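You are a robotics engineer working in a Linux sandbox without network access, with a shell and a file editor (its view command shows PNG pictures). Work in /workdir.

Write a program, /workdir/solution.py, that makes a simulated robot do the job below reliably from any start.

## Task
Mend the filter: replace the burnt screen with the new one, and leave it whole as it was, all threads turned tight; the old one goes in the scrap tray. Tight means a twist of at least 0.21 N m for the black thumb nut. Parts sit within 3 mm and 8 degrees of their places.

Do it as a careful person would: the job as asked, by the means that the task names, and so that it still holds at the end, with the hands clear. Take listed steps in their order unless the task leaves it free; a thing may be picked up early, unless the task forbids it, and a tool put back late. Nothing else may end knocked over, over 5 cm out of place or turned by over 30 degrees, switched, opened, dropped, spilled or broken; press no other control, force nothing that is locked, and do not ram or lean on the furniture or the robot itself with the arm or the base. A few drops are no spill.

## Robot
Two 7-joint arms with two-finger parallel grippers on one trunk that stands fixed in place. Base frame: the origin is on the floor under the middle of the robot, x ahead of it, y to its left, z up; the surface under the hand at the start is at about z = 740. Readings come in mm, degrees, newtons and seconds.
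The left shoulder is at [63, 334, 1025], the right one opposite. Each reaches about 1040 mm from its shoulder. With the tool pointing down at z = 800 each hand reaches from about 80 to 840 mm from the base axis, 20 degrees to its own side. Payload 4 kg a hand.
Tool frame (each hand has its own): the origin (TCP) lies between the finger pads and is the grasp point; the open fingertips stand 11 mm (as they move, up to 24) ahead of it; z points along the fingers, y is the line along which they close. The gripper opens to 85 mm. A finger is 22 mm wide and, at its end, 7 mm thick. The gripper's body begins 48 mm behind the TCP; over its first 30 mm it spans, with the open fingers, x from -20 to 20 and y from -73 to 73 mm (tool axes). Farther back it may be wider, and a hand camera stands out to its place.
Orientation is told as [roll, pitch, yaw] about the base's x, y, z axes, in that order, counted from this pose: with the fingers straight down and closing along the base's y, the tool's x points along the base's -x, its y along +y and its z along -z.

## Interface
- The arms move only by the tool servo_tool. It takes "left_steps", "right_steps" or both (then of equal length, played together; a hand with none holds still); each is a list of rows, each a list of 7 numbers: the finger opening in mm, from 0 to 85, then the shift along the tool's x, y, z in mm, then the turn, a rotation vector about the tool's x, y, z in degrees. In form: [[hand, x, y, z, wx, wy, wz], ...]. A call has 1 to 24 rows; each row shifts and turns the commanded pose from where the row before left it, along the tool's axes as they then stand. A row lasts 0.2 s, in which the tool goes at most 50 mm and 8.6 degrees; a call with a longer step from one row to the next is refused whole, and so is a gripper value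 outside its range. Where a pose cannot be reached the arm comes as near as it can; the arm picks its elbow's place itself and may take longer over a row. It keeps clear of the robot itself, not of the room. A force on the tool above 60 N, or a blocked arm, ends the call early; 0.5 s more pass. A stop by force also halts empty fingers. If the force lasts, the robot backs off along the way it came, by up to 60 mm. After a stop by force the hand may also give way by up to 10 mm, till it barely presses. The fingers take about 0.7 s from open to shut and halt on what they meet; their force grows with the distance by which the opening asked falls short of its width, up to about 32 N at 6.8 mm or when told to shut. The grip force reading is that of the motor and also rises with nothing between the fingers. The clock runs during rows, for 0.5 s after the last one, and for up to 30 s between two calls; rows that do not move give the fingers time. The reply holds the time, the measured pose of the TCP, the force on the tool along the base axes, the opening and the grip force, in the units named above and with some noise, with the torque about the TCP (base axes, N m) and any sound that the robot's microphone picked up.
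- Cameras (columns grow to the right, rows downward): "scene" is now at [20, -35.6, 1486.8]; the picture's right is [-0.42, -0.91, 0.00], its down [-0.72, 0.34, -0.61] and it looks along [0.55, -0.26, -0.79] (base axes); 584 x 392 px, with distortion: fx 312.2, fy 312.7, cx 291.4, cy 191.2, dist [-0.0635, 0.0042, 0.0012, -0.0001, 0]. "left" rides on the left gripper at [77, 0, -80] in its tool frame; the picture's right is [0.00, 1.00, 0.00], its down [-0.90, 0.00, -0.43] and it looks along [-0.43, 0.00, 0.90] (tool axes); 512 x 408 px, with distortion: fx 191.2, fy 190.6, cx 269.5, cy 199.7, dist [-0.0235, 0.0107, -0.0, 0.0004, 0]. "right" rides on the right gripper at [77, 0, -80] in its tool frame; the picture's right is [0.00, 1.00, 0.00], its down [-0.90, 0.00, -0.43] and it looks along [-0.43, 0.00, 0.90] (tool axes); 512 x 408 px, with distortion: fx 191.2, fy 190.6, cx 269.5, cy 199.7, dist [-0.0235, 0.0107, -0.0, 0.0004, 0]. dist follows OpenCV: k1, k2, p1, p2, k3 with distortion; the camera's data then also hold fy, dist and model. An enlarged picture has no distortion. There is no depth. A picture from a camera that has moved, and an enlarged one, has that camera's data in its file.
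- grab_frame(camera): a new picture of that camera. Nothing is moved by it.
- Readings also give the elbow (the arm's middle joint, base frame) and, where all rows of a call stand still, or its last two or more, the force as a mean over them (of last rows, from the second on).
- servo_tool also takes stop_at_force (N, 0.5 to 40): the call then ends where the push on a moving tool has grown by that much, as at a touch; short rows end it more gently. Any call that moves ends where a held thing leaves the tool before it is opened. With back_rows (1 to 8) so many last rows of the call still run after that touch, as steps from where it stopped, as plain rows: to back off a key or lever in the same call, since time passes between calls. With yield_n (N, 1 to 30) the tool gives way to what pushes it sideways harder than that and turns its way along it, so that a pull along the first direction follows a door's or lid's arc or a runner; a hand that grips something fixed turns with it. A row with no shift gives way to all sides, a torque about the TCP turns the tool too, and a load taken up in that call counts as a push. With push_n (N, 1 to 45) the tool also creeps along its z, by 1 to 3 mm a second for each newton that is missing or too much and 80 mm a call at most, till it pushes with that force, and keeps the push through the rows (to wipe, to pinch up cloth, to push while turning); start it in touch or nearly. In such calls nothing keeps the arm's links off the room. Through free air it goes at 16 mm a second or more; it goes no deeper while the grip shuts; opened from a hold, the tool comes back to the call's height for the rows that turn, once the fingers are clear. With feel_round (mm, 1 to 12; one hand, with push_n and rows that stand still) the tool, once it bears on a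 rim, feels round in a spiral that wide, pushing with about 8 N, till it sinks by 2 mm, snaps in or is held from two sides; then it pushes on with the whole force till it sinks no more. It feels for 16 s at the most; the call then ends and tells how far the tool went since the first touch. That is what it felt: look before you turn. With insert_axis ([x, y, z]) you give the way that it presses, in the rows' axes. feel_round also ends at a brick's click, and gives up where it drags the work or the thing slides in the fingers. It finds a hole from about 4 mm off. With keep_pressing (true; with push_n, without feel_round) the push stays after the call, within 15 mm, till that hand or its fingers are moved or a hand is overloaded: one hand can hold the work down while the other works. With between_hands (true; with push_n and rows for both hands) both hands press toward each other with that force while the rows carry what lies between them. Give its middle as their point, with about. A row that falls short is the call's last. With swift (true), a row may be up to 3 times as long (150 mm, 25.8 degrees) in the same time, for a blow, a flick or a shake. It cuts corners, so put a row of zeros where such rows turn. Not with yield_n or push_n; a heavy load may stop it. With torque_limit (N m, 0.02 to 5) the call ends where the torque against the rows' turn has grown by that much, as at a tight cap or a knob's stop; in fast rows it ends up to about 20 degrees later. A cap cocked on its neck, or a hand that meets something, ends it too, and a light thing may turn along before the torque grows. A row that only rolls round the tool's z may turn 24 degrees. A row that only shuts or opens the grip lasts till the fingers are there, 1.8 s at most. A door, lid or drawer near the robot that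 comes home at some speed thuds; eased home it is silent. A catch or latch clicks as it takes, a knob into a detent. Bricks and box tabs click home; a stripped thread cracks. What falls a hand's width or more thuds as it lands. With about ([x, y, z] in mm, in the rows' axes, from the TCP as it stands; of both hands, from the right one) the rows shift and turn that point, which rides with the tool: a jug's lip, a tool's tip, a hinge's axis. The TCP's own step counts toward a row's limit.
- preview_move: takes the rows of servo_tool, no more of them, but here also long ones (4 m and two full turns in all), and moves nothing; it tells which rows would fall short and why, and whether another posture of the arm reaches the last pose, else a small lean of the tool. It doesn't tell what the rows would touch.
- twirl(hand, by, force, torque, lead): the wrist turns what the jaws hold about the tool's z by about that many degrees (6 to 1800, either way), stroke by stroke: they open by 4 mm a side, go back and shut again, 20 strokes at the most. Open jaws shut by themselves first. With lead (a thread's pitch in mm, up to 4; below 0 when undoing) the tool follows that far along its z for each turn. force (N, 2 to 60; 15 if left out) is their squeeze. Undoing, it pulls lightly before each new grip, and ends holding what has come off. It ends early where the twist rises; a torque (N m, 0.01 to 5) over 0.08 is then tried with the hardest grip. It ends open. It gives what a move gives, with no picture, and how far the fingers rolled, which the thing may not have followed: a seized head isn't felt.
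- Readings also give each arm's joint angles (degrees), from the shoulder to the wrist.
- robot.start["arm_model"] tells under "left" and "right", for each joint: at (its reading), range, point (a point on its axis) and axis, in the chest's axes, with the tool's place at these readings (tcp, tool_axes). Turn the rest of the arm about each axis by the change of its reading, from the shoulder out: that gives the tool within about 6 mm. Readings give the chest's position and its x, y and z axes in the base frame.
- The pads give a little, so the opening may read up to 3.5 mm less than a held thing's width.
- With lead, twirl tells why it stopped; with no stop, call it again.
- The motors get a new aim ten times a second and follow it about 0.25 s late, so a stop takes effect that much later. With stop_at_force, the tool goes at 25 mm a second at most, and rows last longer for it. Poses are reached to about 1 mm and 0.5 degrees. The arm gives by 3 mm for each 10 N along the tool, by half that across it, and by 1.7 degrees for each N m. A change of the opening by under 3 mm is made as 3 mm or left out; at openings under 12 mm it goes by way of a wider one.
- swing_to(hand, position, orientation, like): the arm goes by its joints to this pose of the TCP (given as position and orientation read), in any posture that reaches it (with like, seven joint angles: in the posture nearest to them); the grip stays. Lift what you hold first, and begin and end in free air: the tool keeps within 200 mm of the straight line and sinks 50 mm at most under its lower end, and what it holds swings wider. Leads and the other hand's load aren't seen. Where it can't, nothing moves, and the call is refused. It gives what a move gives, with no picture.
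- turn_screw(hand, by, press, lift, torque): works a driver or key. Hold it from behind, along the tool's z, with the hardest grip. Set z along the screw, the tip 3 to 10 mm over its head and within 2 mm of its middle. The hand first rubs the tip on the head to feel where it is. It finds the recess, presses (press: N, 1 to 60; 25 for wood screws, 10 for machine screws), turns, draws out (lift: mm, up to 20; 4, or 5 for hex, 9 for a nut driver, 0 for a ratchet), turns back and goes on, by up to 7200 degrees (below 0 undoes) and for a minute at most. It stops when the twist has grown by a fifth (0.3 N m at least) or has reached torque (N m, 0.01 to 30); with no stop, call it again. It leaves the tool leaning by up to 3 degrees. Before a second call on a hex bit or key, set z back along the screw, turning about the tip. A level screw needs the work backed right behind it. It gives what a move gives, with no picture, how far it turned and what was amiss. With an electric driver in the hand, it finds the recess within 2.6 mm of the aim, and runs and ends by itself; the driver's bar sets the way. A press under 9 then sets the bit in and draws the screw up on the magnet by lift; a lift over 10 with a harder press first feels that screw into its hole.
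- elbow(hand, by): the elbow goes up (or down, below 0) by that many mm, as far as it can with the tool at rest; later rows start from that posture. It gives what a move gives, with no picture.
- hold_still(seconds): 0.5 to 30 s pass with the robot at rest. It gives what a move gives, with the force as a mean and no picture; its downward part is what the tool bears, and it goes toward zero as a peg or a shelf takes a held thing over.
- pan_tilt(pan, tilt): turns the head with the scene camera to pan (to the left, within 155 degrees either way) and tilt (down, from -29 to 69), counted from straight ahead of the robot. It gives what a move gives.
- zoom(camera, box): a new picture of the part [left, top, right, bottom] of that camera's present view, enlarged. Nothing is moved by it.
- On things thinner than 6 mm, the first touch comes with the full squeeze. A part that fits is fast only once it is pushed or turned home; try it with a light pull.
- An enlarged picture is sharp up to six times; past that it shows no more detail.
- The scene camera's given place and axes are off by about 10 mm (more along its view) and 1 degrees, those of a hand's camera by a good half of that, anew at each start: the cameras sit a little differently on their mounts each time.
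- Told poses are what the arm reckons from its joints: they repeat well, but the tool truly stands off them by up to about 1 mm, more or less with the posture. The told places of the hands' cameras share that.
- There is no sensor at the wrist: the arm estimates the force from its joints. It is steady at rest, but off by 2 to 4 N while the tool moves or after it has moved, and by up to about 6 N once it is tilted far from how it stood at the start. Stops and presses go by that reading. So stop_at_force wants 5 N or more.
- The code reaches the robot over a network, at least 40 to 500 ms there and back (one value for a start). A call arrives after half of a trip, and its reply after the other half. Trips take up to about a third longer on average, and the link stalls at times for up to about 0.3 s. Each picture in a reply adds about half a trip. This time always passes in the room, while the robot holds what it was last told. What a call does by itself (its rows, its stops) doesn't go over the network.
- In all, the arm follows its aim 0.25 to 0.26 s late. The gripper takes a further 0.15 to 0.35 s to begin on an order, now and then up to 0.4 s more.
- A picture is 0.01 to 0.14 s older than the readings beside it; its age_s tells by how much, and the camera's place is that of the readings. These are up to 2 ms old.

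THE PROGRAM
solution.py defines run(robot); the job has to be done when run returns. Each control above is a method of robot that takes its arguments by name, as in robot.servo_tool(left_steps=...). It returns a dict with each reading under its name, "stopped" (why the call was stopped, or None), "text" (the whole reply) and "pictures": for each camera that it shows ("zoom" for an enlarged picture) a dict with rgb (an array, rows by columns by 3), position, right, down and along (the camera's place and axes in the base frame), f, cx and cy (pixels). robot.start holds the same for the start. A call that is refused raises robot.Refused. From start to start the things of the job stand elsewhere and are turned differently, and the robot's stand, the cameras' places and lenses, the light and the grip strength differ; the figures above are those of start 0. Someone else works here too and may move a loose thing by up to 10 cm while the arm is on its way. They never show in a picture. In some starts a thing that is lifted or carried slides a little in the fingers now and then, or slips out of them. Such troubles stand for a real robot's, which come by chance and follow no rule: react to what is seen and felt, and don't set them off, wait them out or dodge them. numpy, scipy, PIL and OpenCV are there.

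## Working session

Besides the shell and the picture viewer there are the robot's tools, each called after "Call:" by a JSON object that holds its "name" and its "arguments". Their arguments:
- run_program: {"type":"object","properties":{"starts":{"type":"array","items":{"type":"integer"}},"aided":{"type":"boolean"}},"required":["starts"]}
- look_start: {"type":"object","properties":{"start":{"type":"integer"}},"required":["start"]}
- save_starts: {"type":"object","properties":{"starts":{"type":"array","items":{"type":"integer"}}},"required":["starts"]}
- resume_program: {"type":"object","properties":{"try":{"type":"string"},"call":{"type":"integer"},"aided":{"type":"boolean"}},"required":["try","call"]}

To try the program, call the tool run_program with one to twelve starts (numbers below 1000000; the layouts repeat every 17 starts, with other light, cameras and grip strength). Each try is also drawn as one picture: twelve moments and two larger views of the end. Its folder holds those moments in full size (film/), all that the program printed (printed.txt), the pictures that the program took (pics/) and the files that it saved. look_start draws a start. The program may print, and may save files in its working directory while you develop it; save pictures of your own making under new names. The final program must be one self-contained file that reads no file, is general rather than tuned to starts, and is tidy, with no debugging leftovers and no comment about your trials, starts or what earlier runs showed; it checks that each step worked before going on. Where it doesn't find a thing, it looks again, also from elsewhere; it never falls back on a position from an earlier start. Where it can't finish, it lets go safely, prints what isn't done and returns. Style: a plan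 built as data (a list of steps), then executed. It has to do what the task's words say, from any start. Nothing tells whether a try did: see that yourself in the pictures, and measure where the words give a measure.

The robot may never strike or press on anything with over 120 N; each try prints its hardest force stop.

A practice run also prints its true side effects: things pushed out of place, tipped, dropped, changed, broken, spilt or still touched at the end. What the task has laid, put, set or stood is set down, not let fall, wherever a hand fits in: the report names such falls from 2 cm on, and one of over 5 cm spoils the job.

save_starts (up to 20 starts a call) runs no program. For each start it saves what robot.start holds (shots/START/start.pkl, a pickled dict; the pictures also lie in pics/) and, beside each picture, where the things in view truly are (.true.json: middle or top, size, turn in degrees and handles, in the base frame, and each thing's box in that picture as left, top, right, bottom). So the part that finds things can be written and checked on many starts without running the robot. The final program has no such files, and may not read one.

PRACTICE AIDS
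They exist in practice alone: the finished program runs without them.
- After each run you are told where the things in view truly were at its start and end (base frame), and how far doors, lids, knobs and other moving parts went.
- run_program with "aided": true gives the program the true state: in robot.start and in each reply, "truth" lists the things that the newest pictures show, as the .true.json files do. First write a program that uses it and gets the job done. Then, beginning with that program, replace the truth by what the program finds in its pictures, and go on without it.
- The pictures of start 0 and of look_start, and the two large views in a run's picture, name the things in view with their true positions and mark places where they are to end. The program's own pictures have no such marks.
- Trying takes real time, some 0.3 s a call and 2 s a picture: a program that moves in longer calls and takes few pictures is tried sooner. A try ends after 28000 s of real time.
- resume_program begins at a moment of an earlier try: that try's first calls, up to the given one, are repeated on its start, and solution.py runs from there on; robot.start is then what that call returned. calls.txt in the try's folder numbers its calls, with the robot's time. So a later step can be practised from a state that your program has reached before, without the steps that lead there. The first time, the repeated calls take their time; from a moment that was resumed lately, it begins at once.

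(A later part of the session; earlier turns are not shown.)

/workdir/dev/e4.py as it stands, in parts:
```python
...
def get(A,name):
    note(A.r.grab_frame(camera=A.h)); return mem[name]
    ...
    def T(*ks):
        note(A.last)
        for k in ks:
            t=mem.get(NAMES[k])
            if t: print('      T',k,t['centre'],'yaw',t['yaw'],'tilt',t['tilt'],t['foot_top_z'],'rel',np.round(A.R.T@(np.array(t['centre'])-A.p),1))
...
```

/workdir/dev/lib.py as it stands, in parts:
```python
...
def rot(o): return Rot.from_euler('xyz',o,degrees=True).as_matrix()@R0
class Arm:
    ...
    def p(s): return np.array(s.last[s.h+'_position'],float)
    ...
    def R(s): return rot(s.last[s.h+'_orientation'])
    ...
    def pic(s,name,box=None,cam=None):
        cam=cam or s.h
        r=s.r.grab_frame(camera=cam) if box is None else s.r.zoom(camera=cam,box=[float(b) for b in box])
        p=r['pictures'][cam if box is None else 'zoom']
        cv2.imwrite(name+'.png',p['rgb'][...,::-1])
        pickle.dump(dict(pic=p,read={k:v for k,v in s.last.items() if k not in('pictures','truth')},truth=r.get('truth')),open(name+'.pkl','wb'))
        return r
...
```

View /workdir/tmp/m.png

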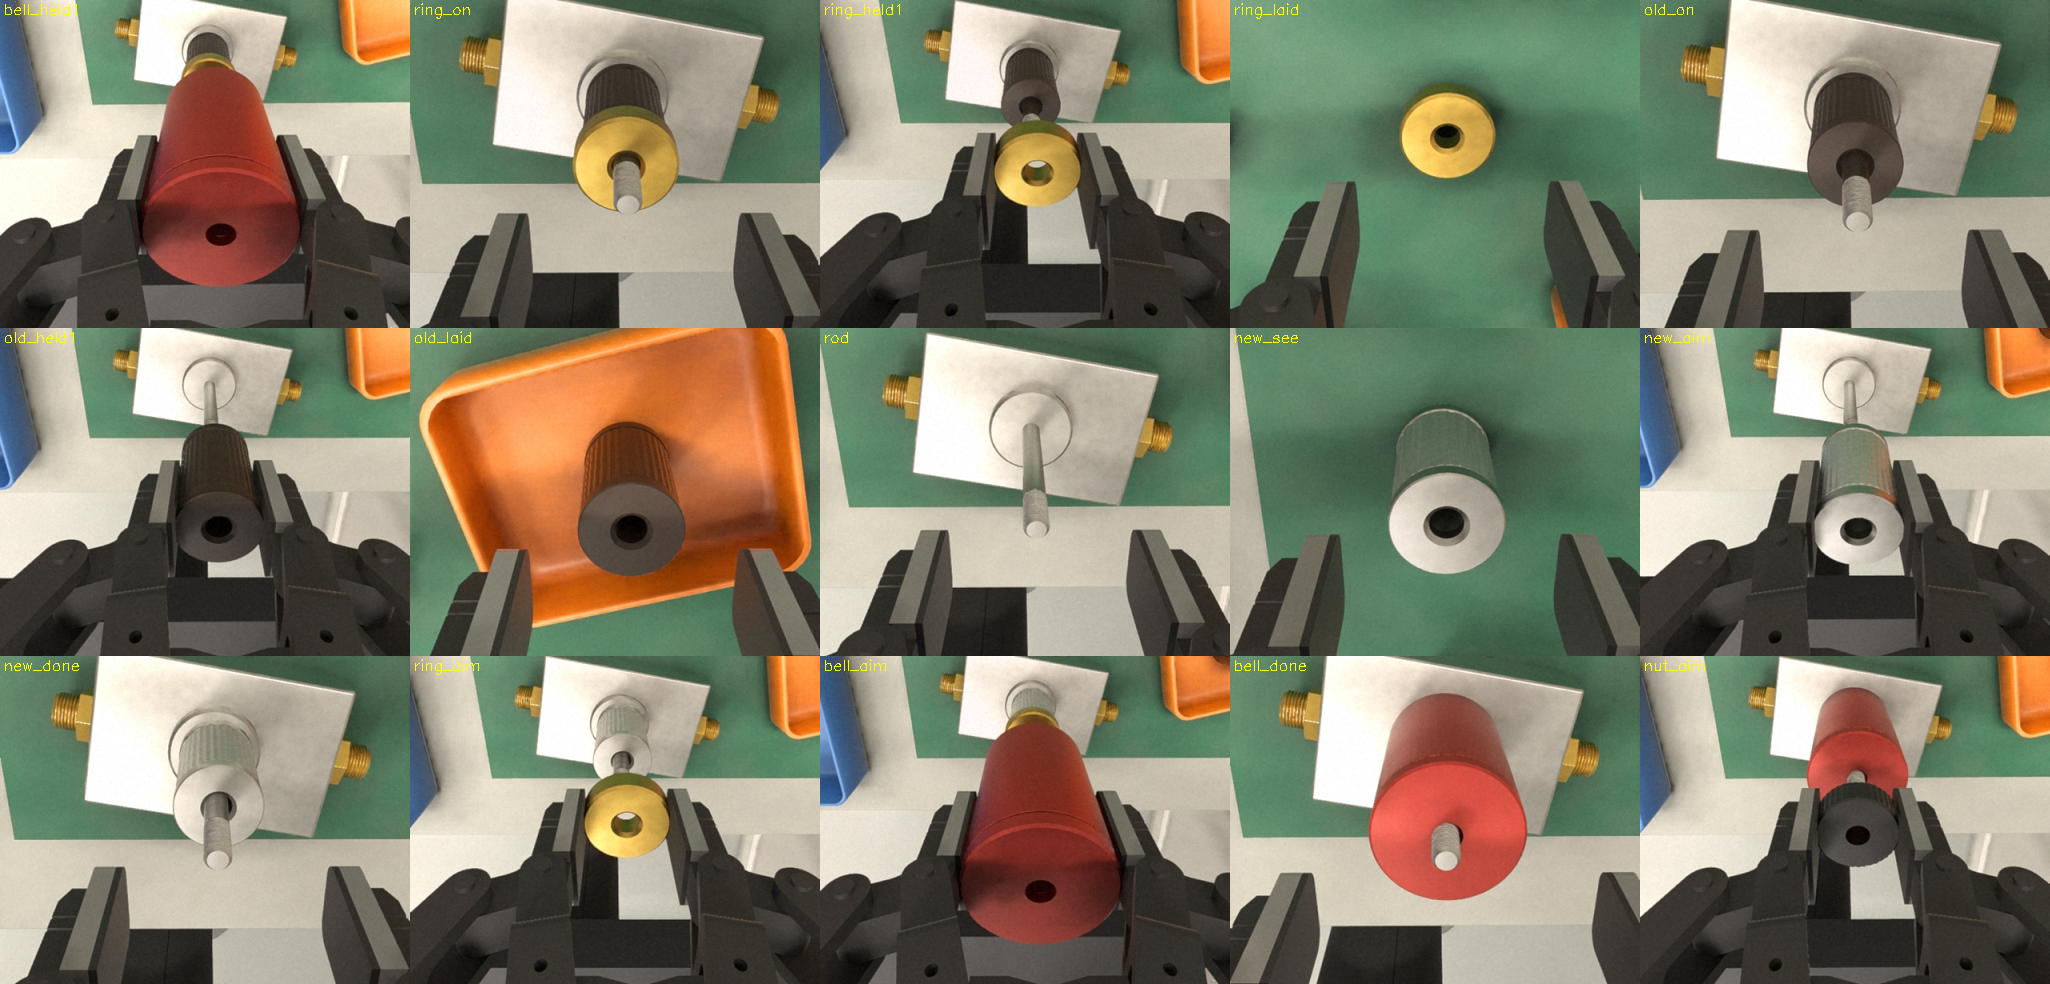

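View /workdir/tmp/m2.png

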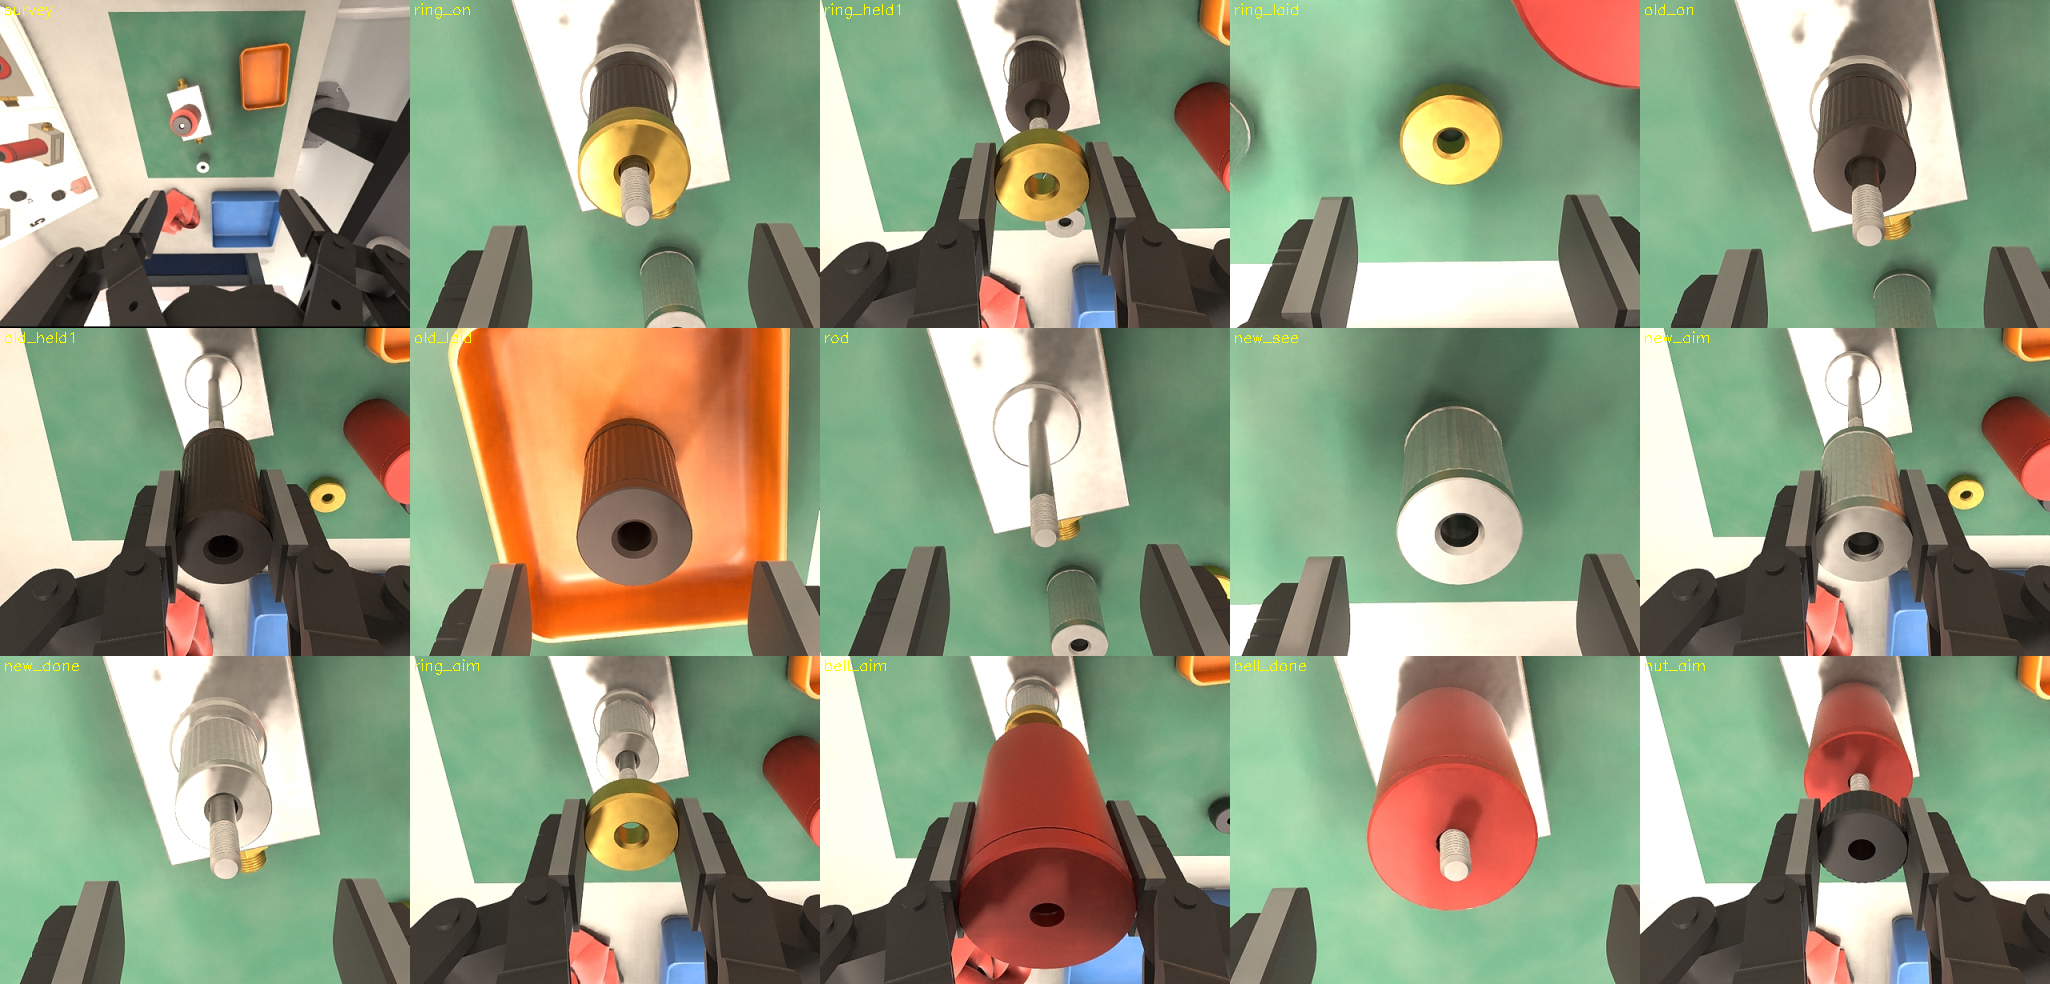

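```bash
cd /workdir; cat > tmp/rel.py <<'E'
import re,sys
for f in sys.argv[1:]:
    print(f)
    last=None; out={}
    for l in open(f):
        m=re.match(r'(\w+) (\w+) t \S+ \[(.*?)\].* w (\S+)',l)
        if m: last=m; continue
        m=re.match(r'\s+T (\w+) .* tilt (\d+) \[(.*?),.*rel \[(.*)\]',l)
        if m and last and m[1]==last[1]:
            r=[float(x) for x in m[4].split()]
            out.setdefault(m[1],[]).append(f"{last[2]}:{r[0]:.0f},{r[2]:.0f},t{m[2]}"+(f" z{m[3]}" if last[2]=='in' else '')); last=None
    for k,v in out.items(): print('  ',k,' '.join(v))
E
python3 tmp/rel.py runs/006_start{2,3,7,12}/printed.txt; grep -h "fingers rolled: -" runs/006*/printed.txt
```

```text
runs/006_start2/printed.txt
   nut carried:0,18,t0 down:1,66,t0 grip:1,16,t0 lift:1,15,t0 high:1,16,t0 aim:1,16,t0 in:1,15,t0 z866.0
   bell up:0,21,t0 carried:-0,21,t0 down:-1,72,t0 grip:0,20,t0 lift:0,20,t0 high:-0,20,t0 aim:1,20,t0 in:0,19,t0 z778.0
   ring up:1,17,t0 carried:0,17,t0 down:-0,69,t0 grip:0,18,t0 lift:0,18,t1 high:0,19,t1 aim:1,18,t0 in:0,18,t0 z834.0
   old up:-0,22,t0 carried:-1,21,t1 down:-1,72,t0
   new grip:0,21,t0 lift:0,20,t1 high:0,20,t1 aim:0,21,t1 in:-0,20,t0 z784.0
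runs/006_start3/printed.txt
   nut carried:1,17,t0 down:1,67,t0 grip:0,15,t3 lift:-0,14,t3 high:-0,15,t3 aim:0,14,t3 in:-0,15,t0 z860.0
   bell up:1,21,t0 carried:1,22,t0 down:1,73,t0 grip:1,21,t0 lift:0,21,t0 high:1,21,t0 aim:1,21,t0 in:1,20,t0 z795.0
   ring up:-0,17,t1 carried:-0,17,t1 down:-0,68,t0 grip:-0,18,t1 lift:0,18,t0 high:-1,18,t1 aim:-0,18,t0 in:-1,18,t0 z834.0
   old up:-1,21,t0 carried:-1,21,t0 down:-1,71,t0
   new grip:-0,21,t0 lift:-0,21,t0 high:-0,21,t0 aim:-1,21,t0 in:-1,21,t0 z784.0
runs/006_start7/printed.txt
   nut carried:-0,17,t0 down:0,68,t0 grip:0,15,t1 lift:-1,15,t2 high:-0,15,t1 aim:-0,15,t1 in:0,15,t0 z860.0
   bell up:0,21,t0 carried:-0,21,t0 down:0,71,t0 grip:1,20,t0 lift:1,20,t0 high:1,20,t0 aim:1,20,t1 in:1,20,t0 z793.0
   ring up:0,16,t0 carried:0,16,t1 down:2,68,t0 grip:-0,17,t0 lift:0,18,t1 high:-0,18,t1 aim:0,18,t0 in:-0,17,t0 z834.0
   old up:-1,21,t0 carried:-1,21,t1 down:-2,71,t0
   new grip:1,21,t0 lift:1,22,t1 high:1,21,t0 aim:1,22,t0 in:1,21,t0 z865.0
runs/006_start12/printed.txt
   nut carried:-1,16,t0 down:-1,67,t0 grip:1,15,t3 lift:0,15,t3 high:0,14,t3 aim:1,14,t3 in:1,14,t0 z860.0
   bell up:-2,19,t1 carried:-2,20,t0 down:-2,70,t0 grip:-1,20,t0 lift:-1,20,t0 high:-0,20,t0 aim:0,20,t0 in:-1,19,t0 z778.0
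   ring up:-1,16,t0 carried:-1,16,t1 down:-1,69,t0 grip:0,18,t0 lift:0,18,t0 high:1,18,t0 aim:0,17,t0 in:0,17,t0 z834.0
   old up:-1,21,t0 carried:-2,21,t0 down:-3,71,t0
   new grip:-0,21,t0 lift:-1,21,t0 high:-0,21,t1 aim:-1,22,t0 in:-1,22,t0 z784.0
['fingers rolled: -490.0', 'strokes: 3', 'stopped: it has come off its thread and is still held']
['fingers rolled: -480.0', 'strokes: 3', 'stopped: it has come off its thread and is still held']
['fingers rolled: -490.0', 'strokes: 3', 'stopped: it has come off its thread and is still held']
['fingers rolled: -490.0', 'strokes: 3', 'stopped: it has come off its thread and is still held']
['fingers rolled: -490.0', 'strokes: 3', 'stopped: it has come off its thread and is still held']
['fingers rolled: -490.0', 'strokes: 3', 'stopped: it has come off its thread and is still held']
```

```bash
cd /workdir; cat > tmp/crop.py <<'E'
import cv2,numpy as np
def c(f,u,v,h,s=480):
    im=cv2.imread('runs/006_start'+f+'.png'); return cv2.resize(im[v-h:v+h,u-h:u+h],(s,s),interpolation=cv2.INTER_CUBIC)
a=[c('2/cal1',256,240,125),c('2/nut_laid',268,175,90),c('2/ring_laid',270,165,80),c('2/new_see',268,215,115)]
b=[c('2/bell_done',270,215,115),c('2/rod',270,160,130),c('2/nut_aim',272,200,90),c('2/bell_aim',275,220,150)]
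cv2.imwrite('tmp/m.png',np.vstack([np.hstack(a),np.hstack(b)]))
E
python3 tmp/crop.py; python3 - <<'E'
import pickle,numpy as np,sys
sys.path.insert(0,'/workdir/dev'); from lib import rot
for s in range(0,17,2):
    d=pickle.load(open(f'/workdir/shots/{s}/start.pkl','rb')); p=d['pictures']['right']; R=rot(d['right_orientation'])
    print(s,np.round(R.T@(p['position']-d['right_position']),1),np.round(R.T@p['along'],3),p['f'],p['cx'],p['cy'],p['rgb'].shape,d['pictures']['scene']['f'],d['pictures']['scene']['rgb'].shape)
E
```

```text
0 [ 77.1  -0.8 -80.1] [-0.429  0.     0.903] 191.2 269.5 199.7 (408, 512, 3) 312.2 (392, 584, 3)
2 [ 76.4   0.3 -80.3] [-0.43   0.001  0.903] 191.2 269.5 199.7 (408, 512, 3) 278.6 (392, 584, 3)
4 [ 77.1   0.6 -79.9] [-0.43   0.     0.903] 191.2 269.5 199.7 (408, 512, 3) 299.0 (392, 584, 3)
6 [ 76.7  -0.8 -80. ] [-0.43  -0.001  0.903] 191.2 269.5 199.7 (408, 512, 3) 287.1 (392, 584, 3)
8 [ 77.5  -0.8 -80.3] [-0.431  0.001  0.902] 191.2 269.5 199.7 (408, 512, 3) 329.1 (392, 584, 3)
10 [ 77.6  -0.4 -80.4] [-0.428  0.     0.904] 191.2 269.5 199.7 (408, 512, 3) 301.2 (392, 584, 3)
12 [ 76.5  -0.7 -80.3] [-0.427  0.     0.904] 191.2 269.5 199.7 (408, 512, 3) 302.7 (392, 584, 3)
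14 [ 77.8  -1.  -80.3] [-0.431 -0.001  0.902] 191.2 269.5 199.7 (408, 512, 3) 275.0 (392, 584, 3)
16 [ 76.3   0.4 -80.4] [-0.428  0.001  0.904] 191.2 269.5 199.7 (408, 512, 3) 306.4 (392, 584, 3)
```

View /workdir/tmp/m.png

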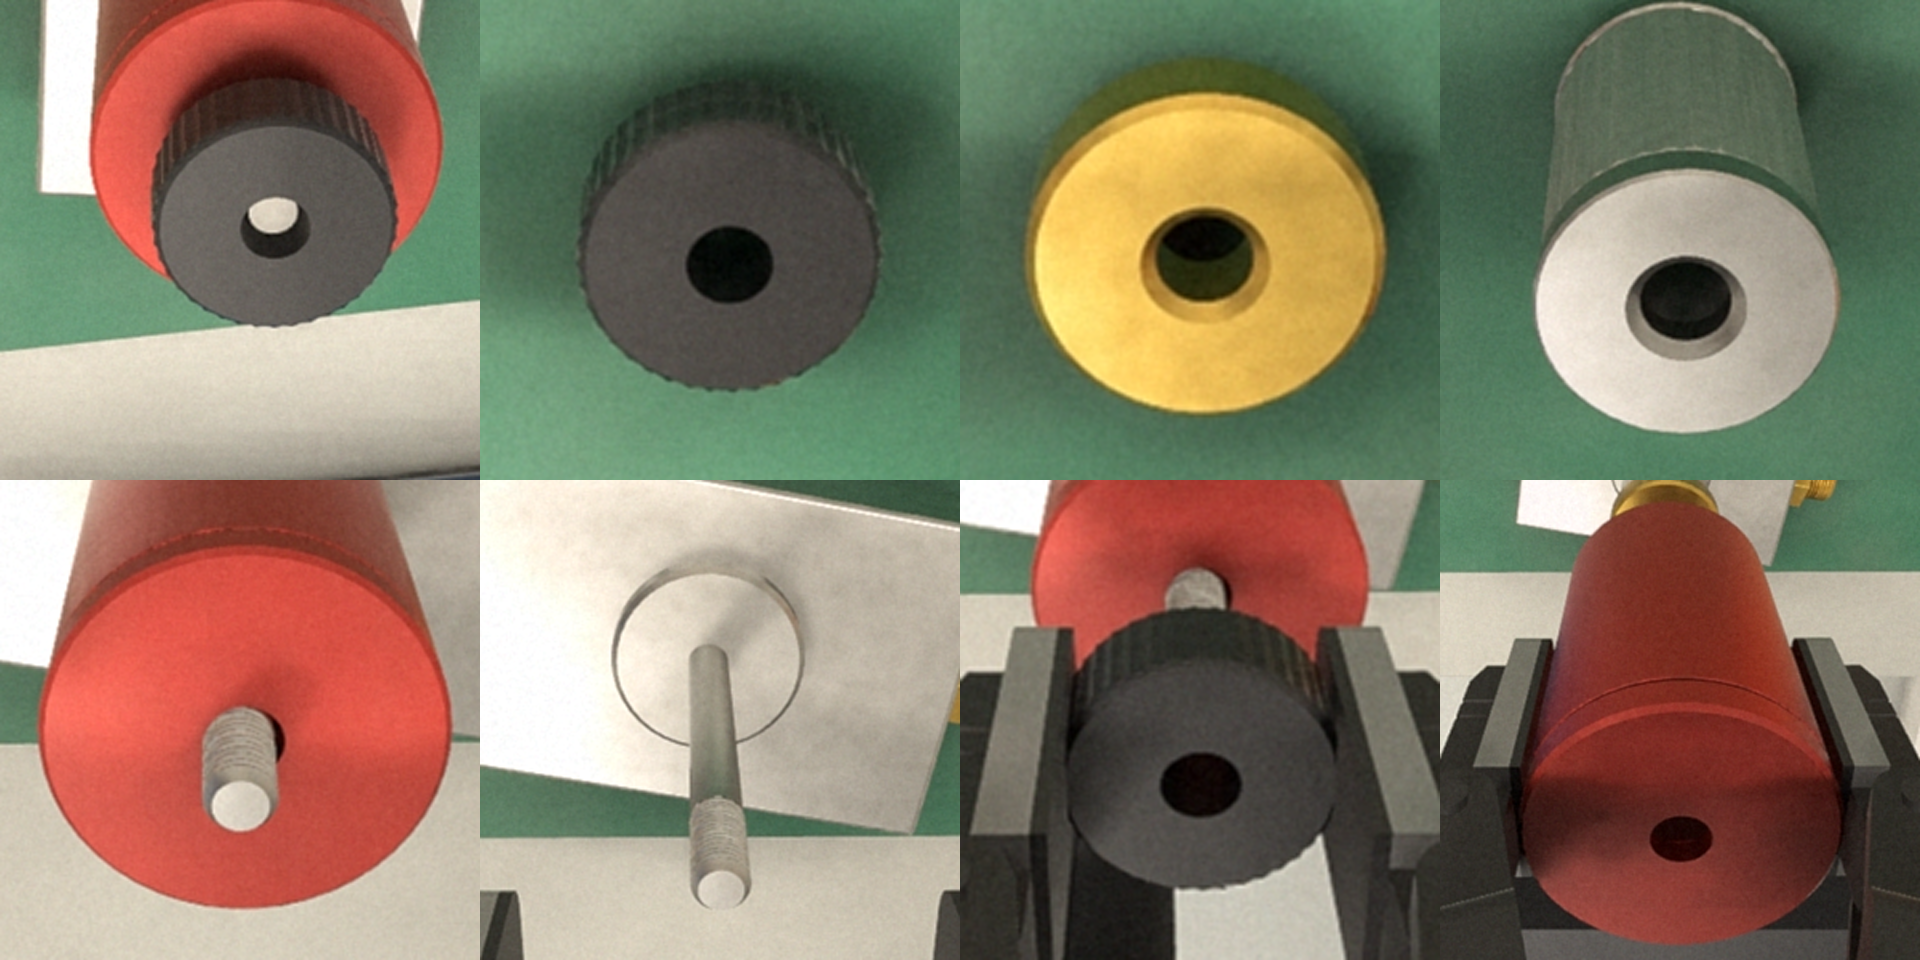

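```bash
cd /workdir; python3 - <<'E'
import pickle,numpy as np,sys,glob,os
sys.path.insert(0,'/workdir/dev'); from lib import rot
for s in (2,12):
  for n in 'survey cal0 cal1 cal2 cal3 cal4 cal5 nut_up nut_laid bell_held0 bell_over ring_laid old_laid rod new_see new_aim'.split():
    d=pickle.load(open(f'runs/006_start{s}/{n}.pkl','rb')); p=d['pic']; r=d['read']; R=rot(r['right_orientation'])
    e=p['position']-r['right_position']-R@[77,0,-80]
    print(s,n,r['right_orientation'][2],'tool',np.round(R.T@e,1),'base',np.round(e,1),np.round(R.T@p['along'],4),np.round(R.T@p['right'],4)[0])
E
```

```text
2 survey 68.6 tool [-0.6 -0.4 -0. ] base [0.6 0.4 0. ] [-0.4315  0.001   0.9022] 0.0016
2 cal0 75.5 tool [-0.6 -0.6 -0.2] base [0.8 0.4 0.2] [-4.319e-01  4.000e-04  9.019e-01] 0.0008
2 cal1 82.4 tool [-0.2 -0.5 -0.3] base [0.5 0.2 0.3] [-4.312e-01  4.000e-04  9.023e-01] 0.0007
2 cal2 82.8 tool [-0.5 -0.8 -0.4] base [0.9 0.4 0.4] [-0.4305  0.0012  0.9026] 0.0014
2 cal3 -90.0 tool [0.2 0.9 0.1] base [ 0.9  0.2 -0.1] [-4.289e-01 -6.000e-04  9.034e-01] 0.001
2 cal4 -180.0 tool [ 0.5 -0.2  0.1] base [ 0.5  0.2 -0.1] [-4.301e-01 -1.000e-04  9.028e-01] 0.002
2 cal5 50.0 tool [-0.6 -0.3 -0.1] base [0.6 0.3 0.1] [-0.4307  0.0019  0.9025] 0.0019
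2 nut_up 179.9 tool [ 0.3 -0.5 -0.2] base [0.3 0.5 0.2] [-0.4312 -0.0011  0.9023] 0.0012
2 nut_laid -180.0 tool [ 0.5 -0.1  0.4] base [ 0.5  0.1 -0.4] [-4.316e-01 -2.000e-04  9.021e-01] 0.0013
2 bell_held0 -179.7 tool [ 0.5 -0.  -0.4] base [0.5 0.  0.4] [-4.317e-01 -8.000e-04  9.020e-01] 0.0016
2 bell_over -179.8 tool [ 0.7 -0.5 -0.1] base [0.7 0.6 0.1] [-4.317e-01  3.000e-04  9.021e-01] 0.0017
2 ring_laid -179.8 tool [ 0.3 -0.4 -0.2] base [0.3 0.4 0.2] [-4.315e-01  4.000e-04  9.021e-01] 0.0018
2 old_laid -179.7 tool [ 0.7 -0.1 -0.1] base [0.7 0.1 0.1] [-0.4309 -0.      0.9024] 0.0002
2 rod -179.9 tool [ 0.5 -0.6 -0.1] base [0.5 0.6 0.1] [-4.316e-01 -3.000e-04  9.021e-01] 0.0018
2 new_see -179.9 tool [ 0.5 -0.3  0.3] base [ 0.5  0.3 -0.3] [-4.307e-01 -1.000e-04  9.025e-01] 0.0008
2 new_aim 180.0 tool [ 0.7 -0.1  0. ] base [0.7 0.1 0. ] [-4.314e-01 -3.000e-04  9.022e-01] 0.0007
12 survey 90.1 tool [ 0.4  0.1 -0.4] base [-0.1 -0.4  0.4] [-0.4327  0.0012  0.9015] 0.0006
12 cal0 90.1 tool [ 0.4 -0.3 -0.3] base [ 0.3 -0.4  0.3] [-0.4293  0.0033  0.9032] 0.0006
12 cal1 90.0 tool [ 0.5 -0.6 -0.1] base [ 0.6 -0.5  0.1] [-0.4298  0.0031  0.9029] 0.001
12 cal2 179.7 tool [ 0.4  0.8 -0.2] base [ 0.4 -0.8  0.2] [-4.324e-01  2.000e-04  9.017e-01] 0.0013
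12 cal3 -89.8 tool [-0.5  0.5 -0.1] base [ 0.5 -0.5  0.1] [-0.4308 -0.0026  0.9025] 0.0011
12 cal4 -180.0 tool [-0.   0.4 -0.2] base [-0.  -0.4  0.2] [-0.4324  0.0013  0.9017] 0.0021
12 cal5 49.8 tool [ 0.2 -0.6 -0.3] base [ 0.3 -0.6  0.3] [-0.4284  0.0027  0.9036] 0.001
12 nut_up 90.4 tool [2.6 0.7 0.7] base [-0.7 -2.6 -0.7] [-0.4363 -0.0029  0.8998] -0.0085
12 nut_laid 90.3 tool [ 0.4 -0.5  0.3] base [ 0.5 -0.4 -0.3] [-0.4303  0.004   0.9027] 0.0012
12 bell_held0 89.9 tool [ 1.  -0.5 -0.2] base [ 0.5 -1.   0.2] [-0.4308  0.0032  0.9024] 0.0012
12 bell_over 89.9 tool [ 0.6 -0.3 -0.1] base [ 0.3 -0.6  0.1] [-0.4288  0.0031  0.9034] 0.0019
12 ring_laid 89.7 tool [ 0.5 -0.3  0.1] base [ 0.3 -0.5 -0.1] [-0.4301  0.0036  0.9028] 0.001
12 old_laid 89.9 tool [ 0.2 -0.4 -0.3] base [ 0.4 -0.2  0.3] [-0.43    0.004   0.9028] 0.0019
12 rod 90.0 tool [0.7 0.  0.4] base [-0.  -0.7 -0.4] [-4.326e-01  8.000e-04  9.016e-01] 0.0007
12 new_see 90.0 tool [ 0.8 -0.3 -0.1] base [ 0.3 -0.8  0.1] [-0.4289  0.0033  0.9033] 0.0011
12 new_aim 90.0 tool [ 0.6 -0.3 -0.3] base [ 0.3 -0.6  0.3] [-0.4308  0.0023  0.9024] 0.0014
```

```bash
cd /workdir; sed -n 5,13p runs/006_start2/printed.txt | cut -c1-250; head -12 runs/006_start2/calls.txt | tr '\n' ';'; python3 - <<'E'
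import pickle
for n in 'survey cal0 cal2 cal3'.split():
    d=pickle.load(open(f'runs/006_start2/{n}.pkl','rb')); r=d['read']
    print(r['right_joint angles'],r['right_elbow'],r['stopped'],r['text'].split('head pan')[1:], [l for l in r['text'].split('\n') if 'allow' in l])
for s in range(17):
    d=pickle.load(open(f'shots/{s}/start.pkl','rb')); print(s,d['right_joint angles'],d['left_joint angles'])
E
```

```text
cal t 6.5 [495.5, -135.7, 1005.4] [-0.3, -0.2, 75.5] F [0.9, -2.0, 0.0] M [0.39, 0.11, 0.1] w 85.1 g 0.1 stop  j4 j7 81.3 175.3 
cal t 7.5 [481.9, -107.3, 954.7] [-0.7, -0.2, 82.4] F [1.7, -3.1, 0.0] M [0.53, 0.13, 0.19] w 85.1 g 0.0 stop  j4 j7 87.5 175.1 
cal t 8.3 [480.9, -107.5, 954.9] [-0.7, -0.3, 82.8] F [2.4, -2.6, -0.4] M [0.43, 0.28, 0.19] w 85.1 g 0.0 stop  j4 j7 87.6 175.4 
cal t 13.8 [472.5, -80.2, 904.2] [-0.2, -0.2, -90.0] F [0.9, -1.9, 0.5] M [0.23, 0.13, 0.13] w 85.1 g 0.2 stop  j4 j7 89.8 15.4 
cal t 17.3 [473.0, -79.6, 939.9] [-0.2, 0.0, -180.0] F [0.5, -1.4, -1.0] M [0.21, -0.09, -0.04] w 85.1 g 0.0 stop  j4 j7 87.1 -60.8 
cal t 21.7 [473.2, -80.0, 904.2] [-0.1, 0.0, 50.0] F [0.9, -1.4, -0.4] M [0.17, 0.05, 0.13] w 85.1 g 0.0 stop  j4 j7 91.1 -170.3 
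      T base [473.0, -80.0, 804.0] yaw -100.0 tilt 0 [741.0, 867.0] rel [1.000e-01 3.000e-01 1.002e+02]
at t 23.4 [472.5, -80.2, 876.4] [0.1, 0.2, 50.0] F [-1.4, -3.5, -0.7] M [0.46, -0.25, 0.06] w 41.9 g 0.0 stop  j4 j7 93.2 -167.3 
 spun t 29.3 [472.3, -79.1, 878.2] [-0.2, 0.0, -9.6] F [0.1, 2.2, 0.5] M [0.11, 0.15, 0.04] w 29.7 g 39.7 stop  j4 j7 91.8 86.3 
1 2.6 s servo_tool;2 2.7 s grab_frame;3 2.8 s zoom;4 5.4 s servo_tool;5 5.5 s grab_frame;6 6.5 s servo_tool;7 6.5 s zoom;8 7.5 s servo_tool;9 7.5 s zoom;10 8.3 s servo_tool;11 8.5 s zoom;12 13.8 s servo_tool;[-12.9, 67.2, -114.6, 76.3, 71.0, 117.5, 175.4] [433.2, -430.0, 1193.0] None [', tilt: [-6.1, 55.6]'] ["right joints allow a turn about the tool's z of: [360.0, 0.0]"]
[-9.3, 71.5, -116.3, 81.3, 74.0, 117.4, 175.3] [449.8, -409.1, 1163.8] None [', tilt: [-6.1, 55.6]'] ["right joints allow a turn about the tool's z of: [360.0, 0.0]"]
[-5.5, 78.6, -117.6, 87.6, 79.2, 117.3, 175.4] [468.0, -384.0, 1113.9] None [', tilt: [-6.1, 55.6]'] ["right joints allow a turn about the tool's z of: [360.0, 0.0]"]
[-6.4, 54.6, -75.1, 89.8, 53.4, 78.2, 15.4] [396.0, -377.9, 1274.0] None [', tilt: [-6.1, 55.6]'] ["right joints allow a turn about the tool's z of: [290.0, -170.0]"]
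0 [18.6, 16.0, 48.6, 94.6, -12.5, 74.9, -147.9] [38.9, 18.8, -7.1, 84.7, 2.4, 76.6, 133.8]
1 [39.8, 26.3, 72.2, 88.9, -25.2, 83.1, -146.4] [29.8, 38.6, -6.6, 42.6, 4.1, 98.9, 145.7]
2 [-41.9, 19.4, -59.8, 92.3, 17.2, 78.2, 160.1] [18.6, 21.3, -20.3, 68.0, 7.2, 91.9, 142.7]
3 [32.1, 24.2, 61.2, 80.3, -21.1, 87.7, -152.3] [13.3, 23.5, -27.0, 81.7, 10.7, 77.4, 139.3]
4 [29.2, 26.3, 49.8, 84.1, -20.3, 78.8, -158.4] [25.0, 36.7, -13.1, 44.2, 8.0, 99.8, 145.8]
5 [32.6, 29.2, 64.5, 82.2, -26.2, 84.8, -148.7] [22.0, 24.1, -20.4, 63.9, 8.2, 93.3, 139.8]
6 [58.3, 17.6, 77.9, 89.4, -17.3, 86.8, -159.9] [13.0, 19.6, -25.0, 68.8, 8.2, 93.3, 143.7]
7 [33.2, 20.5, 72.1, 81.1, -19.5, 92.2, -143.0] [26.2, 37.1, -11.2, 41.8, 6.9, 101.6, 146.2]
8 [19.1, 28.1, 56.2, 84.5, -23.4, 79.8, -142.0] [30.9, 21.6, -21.1, 82.1, 7.8, 77.7, 127.6]
9 [-25.7, 28.2, -59.3, 83.4, 24.2, 82.0, 146.1] [8.4, 19.2, -28.5, 78.6, 9.0, 84.4, 143.5]
10 [-42.9, 17.4, -77.8, 87.4, 17.0, 88.8, 145.3] [16.4, 21.5, -22.2, 75.7, 8.0, 84.3, 142.0]
11 [-31.4, 19.7, -52.6, 85.1, 15.6, 82.9, 158.5] [-3.4, 30.4, -39.6, 75.8, 19.1, 80.4, 144.6]
12 [61.6, 14.2, 84.3, 85.8, -14.1, 92.7, -158.2] [12.4, 19.4, -25.3, 71.6, 8.2, 90.7, 143.8]
13 [41.8, 25.2, 70.1, 80.6, -23.6, 90.2, -153.8] [20.3, 36.2, -21.0, 52.5, 12.2, 93.1, 143.2]
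14 [35.0, 25.6, 75.5, 94.6, -25.1, 79.6, -136.2] [44.4, 18.7, -1.1, 69.0, 0.4, 92.4, 134.7]
15 [55.3, 16.8, 71.9, 86.1, -16.0, 88.5, -163.8] [20.0, 21.6, -18.1, 73.0, 6.5, 86.4, 142.8]
16 [-33.8, 22.2, -55.6, 91.7, 18.8, 76.0, 155.6] [-5.5, 15.8, -37.7, 87.8, 9.7, 79.7, 147.1]
```

```bash
cd /workdir; cat > dev/vis0.py <<'E'
import numpy as np, cv2, pickle, copy
from scipy.spatial.transform import Rotation
from scipy.optimize import least_squares
UP=np.array([0,0,1.])
class View:
    def __init__(s,pic,fix=np.zeros(6)):
        s.rgb=cv2.GaussianBlur(pic['rgb'].astype(np.float32),(0,0),0.8)
        s.told=np.column_stack([pic['right'],pic['down'],pic['along']]),np.array(pic['position'],float)
        s.f=np.array([pic['f'],pic.get('fy',pic['f'])]); s.c=np.array([pic['cx'],pic['cy']]); s.dist=pic.get('dist',np.zeros(5))
        s.mount(fix)
    def mount(s,fix):
        R,t=s.told; s.R=R@Rotation.from_rotvec(np.radians(fix[3:])).as_matrix(); s.t=t+R@fix[:3]; return s
    def project(s,P):
        q=(P-s.t)@s.R; xy=q[...,:2]/np.maximum(q[...,2:],1)
        k1,k2,p1,p2,_=s.dist; x,y=xy[...,0],xy[...,1]; r2=np.minimum(x*x+y*y,4); k=1+k1*r2+k2*r2*r2
        return np.stack([x*k+2*p1*x*y+p2*(r2+2*x*x),y*k+p1*(r2+2*y*y)+2*p2*x*y],-1)*s.f+s.c
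    def sample(s,uv):
        uv=uv.astype(np.float32)
        return cv2.remap(s.rgb,uv[...,0],uv[...,1],cv2.INTER_LINEAR,borderMode=cv2.BORDER_CONSTANT,borderValue=(np.nan,)*3)
    def trace(s,P,T,reach):
        uv=s.project(P); t=s.project(P+0.1*T)-uv; t/=np.linalg.norm(t,axis=1,keepdims=True)+1e-9
        n=np.stack([t[:,1],-t[:,0]],1); px=s.f[0]/((P-s.t)@s.R[:,2])
        half=max(reach*np.median(px),2.5); o=np.arange(-np.ceil(half*2)-2,np.ceil(half*2)+3)/2
        pr=sum(s.sample(uv[:,None]+o[None,:,None]*n[:,None]+k*t[:,None]) for k in(-3,-1.5,0,1.5,3))/5
        g=np.linalg.norm(pr[:,2:]-pr[:,:-2],axis=2); ok=np.isfinite(g).all(1); g=np.nan_to_num(g); o=o[1:-1]
        peak=np.zeros_like(g); peak[:,1:-1]=g[:,1:-1]*((g[:,1:-1]>=g[:,:-2])&(g[:,1:-1]>g[:,2:]))
        j=np.clip((peak*np.exp(-.5*(o/half)**2)).argmax(1),1,len(o)-2); i=np.arange(len(j))
        a,b,c=g[i,j-1],g[i,j],g[i,j+1]
        d=o[j]+.25*np.clip((a-c)/np.minimum(a-2*b+c,-1e-6),-1,1)
        return uv+d[:,None]*n, n/px[:,None], ok*np.clip((peak[i,j]-2)/6,0,1)
def frame(lean):
    return Rotation.from_rotvec([lean[0],lean[1],0]).as_matrix()
def arcs(spec,top,R,eye):
    e=(eye-top)@R; a0=np.arctan2(e[1],e[0]); P=[];T=[]
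    for r,z,lo,hi,n in spec:
        a=np.radians(lo+(hi-lo)*(np.arange(n)+.5)/n)+a0
        P.append(np.stack([r*np.cos(a),r*np.sin(a),np.full(n,z)],1)); T.append(np.stack([-np.sin(a),np.cos(a),0*a],1))
    return np.vstack(P)@R.T+top,np.vstack(T)@R.T
def rect(c,yaw,L,W,z):
    s=np.linspace(-.9,.9,20); o=np.ones(20)
    P=np.vstack([np.c_[s*L,o*-W],np.c_[o*L,s*W],np.c_[-s*L,o*W],np.c_[-o*L,-s*W]])/2
    T=np.repeat([[1,0],[0,1],[-1,0],[0,-1.]],20,0)
    M=np.array([[np.cos(yaw),-np.sin(yaw)],[np.sin(yaw),np.cos(yaw)]])
    return np.c_[P@M.T+c,np.full(80,z)],np.c_[T@M.T,np.zeros(80)]
def fit(model,x0,sig,reaches):
    x=x0=np.array(x0,float); sig=np.array(sig,float)
    for reach in reaches:
        E=[v.trace(P,T,reach) for v,P,T in model(x)]
        def res(x): return np.concatenate([((v.project(P)-uv)*n).sum(1) for (v,P,T),(uv,n,w) in zip(model(x),E)])
        w=np.concatenate([e[2] for e in E]); sc=max(reach/4,.15)
        for _ in range(6):
            r=res(x); J=np.stack([(res(x+1e-3*s*np.eye(len(x))[k])-r)*1e3 for k,s in enumerate(sig)],1)
            W=w/(1+(r/sc)**2)/ (3*sc)**2
            x=x-sig*np.linalg.solve(J.T@(W[:,None]*J)+np.eye(len(x)),J.T@(W*r)+(x-x0)/sig)
    r=res(x)
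    return x,r,w,E
def load(f): return pickle.load(open(f,'rb'))
def tru(d,n):
    for t in d['truth']:
        if t['name']==n and 'centre' in t: return t
def draw(v,P,E=None,img=None):
    im=np.clip(v.rgb,0,255).astype(np.uint8).copy() if img is None else img
    for p in v.project(P): cv2.circle(im,tuple(int(round(x*8)) for x in p),8,(0,255,255),-1,cv2.LINE_AA,3)
    return im
E
cat > tmp/cal.py <<'E'
import sys; sys.path.insert(0,'dev'); from vis0 import *
np.set_printoptions(precision=2,suppress=True,linewidth=200)
FIX={}
def disc(v,c,z,radii,half=14,mm=.25):
    n=int((half+max(radii)+3)/mm); g=np.arange(-n,n+1)*mm; X,Y=np.meshgrid(g,g)
    im=np.nan_to_num(v.sample(v.project(np.stack([X+c[0],Y+c[1],0*X+z],-1))))
    im=cv2.GaussianBlur(im,(0,0),1.2)
    gx,gy=cv2.Sobel(im,-1,1,0)/8,cv2.Sobel(im,-1,0,1)/8
    a,b,cc=(gx*gx).sum(2),(gy*gy).sum(2),(gx*gy).sum(2); N=a+b+9
    S=0
    for r in radii:
        m=int(r/mm+4); k=np.arange(-m,m+1); kx,ky=np.meshgrid(k,k); rr=np.hypot(kx,ky); th=np.arctan2(ky,kx)
        K=np.exp(-.5*((rr-r/mm)/1.5)**2); K/=K.sum()
        S=S+cv2.filter2D((a-b)/N,-1,K*np.cos(2*th))+cv2.filter2D(2*cc/N,-1,K*np.sin(2*th))
    S[np.hypot(X,Y)>half]=-9; i=np.unravel_index(S.argmax(),S.shape); return np.array([X[i]+c[0],Y[i]+c[1]]),S[i]/len(radii)
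if __name__=='__main__':
  for s in (0,2,3,7,9,12):
    D=[load(f'runs/006_start{s}/cal{i}.pkl') for i in range(6)]
    if s in(2,9): D=D[3:]
    b=tru(D[0],'glue filter base'); c=np.array(b['centre'][:2]); V=[View(d['pic']) for d in D]
    C=[disc(v,c,871,[4.2,14.5]) for v in V]
    uv=[v.project(np.array([*q[0],871])) for v,q in zip(V,C)]
    sig=np.array([4,4,4,.5,.5,.5,30,30])
    r=least_squares(lambda x:np.r_[np.concatenate([(v.mount(x[:6]).project(np.array([*x[6:],871]))-u)/2 for v,u in zip(V,uv)]),(x[:6]/sig[:6])],np.r_[np.zeros(6),c])
    def model(x):
        out=[]
        for v in V:
            v.mount(x[:6]); top=np.array([*x[6:8],871])
            out.append((v,*arcs([(x[9],0,-180,180,40),(x[10],-.5,100,260,30)],top,np.eye(3),v.t)))
            out.append((v,*rect(x[6:8]+x[13:15],x[8],x[11],x[12],777.5)))
        return out
    x,res,w,E=fit(model,np.r_[r.x,np.radians(b['yaw']),4.2,14.8,100,68,0,0],[4,4,4,.5,.5,.5,3,3,.05,.3,.3,2,2,.01,.01],[3,3,1.5,1,.7])
    print(s,np.array([q[1] for q in C]),'fix',x[:6],'c',x[6:8]-c,'dims',x[9:13],'med',np.median(abs(res[w>.5])).round(3),np.array([np.median(abs(k)) for k in res.reshape(len(V),-1)]))
    FIX[s]=x
    if s==3:
        M=model(x); cv2.imwrite('tmp/m.png',np.hstack([draw(M[2*i][0],np.vstack([M[2*i][1],M[2*i+1][1]])) for i in (0,1,2,3)])[...,::-1])
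  pickle.dump(FIX,open('tmp/fix.pkl','wb'))
E
python3 tmp/cal.py
```

```text
0 [0.63 0.48 0.53 0.53 0.52 0.51] fix [ 2.77  0.47  7.42 -0.65 -0.11 -0.12] c [ 0.38 -0.54] dims [  4.31  15.02 103.44  67.64] med 0.106 [0.18 0.16 0.13 0.22 0.12 0.14]
2 [0.56 0.73 0.59] fix [-4.92  3.37 -7.09  0.05  0.17  0.2 ] c [0.77 1.38] dims [  4.2   14.67 101.12  65.95] med 0.079 [0.21 0.09 0.1 ]
3 [0.71 0.72 0.73 0.65 0.75 0.7 ] fix [1.03 0.24 2.75 0.08 0.31 0.2 ] c [-0.65  1.32] dims [  4.25  14.88 102.34  67.09] med 0.106 [0.17 0.16 0.13 0.21 0.14 0.16]
7 [0.42 0.29 0.3  0.3  0.33 0.3 ] fix [-4.81 -0.79 17.7  -0.45 -0.54 -0.05] c [0.15 0.86] dims [  4.27  14.81 101.67  66.23] med 0.089 [0.1  0.1  0.18 0.24 0.13 0.1 ]
9 [0.72 0.63 0.76] fix [-7.79 -0.55 -3.11  0.76  0.04  0.13] c [ 0.02 -0.44] dims [  4.25  14.78 101.88  66.19] med 0.086 [0.13 0.07 0.16]
12 [0.8  0.74 0.72 0.75 0.78 0.8 ] fix [-6.02 -0.77  2.26 -0.92  0.22  0.19] c [-0.12 -1.12] dims [  4.28  14.85 102.01  67.37] med 0.107 [0.17 0.25 0.09 0.14 0.15 0.13]
```

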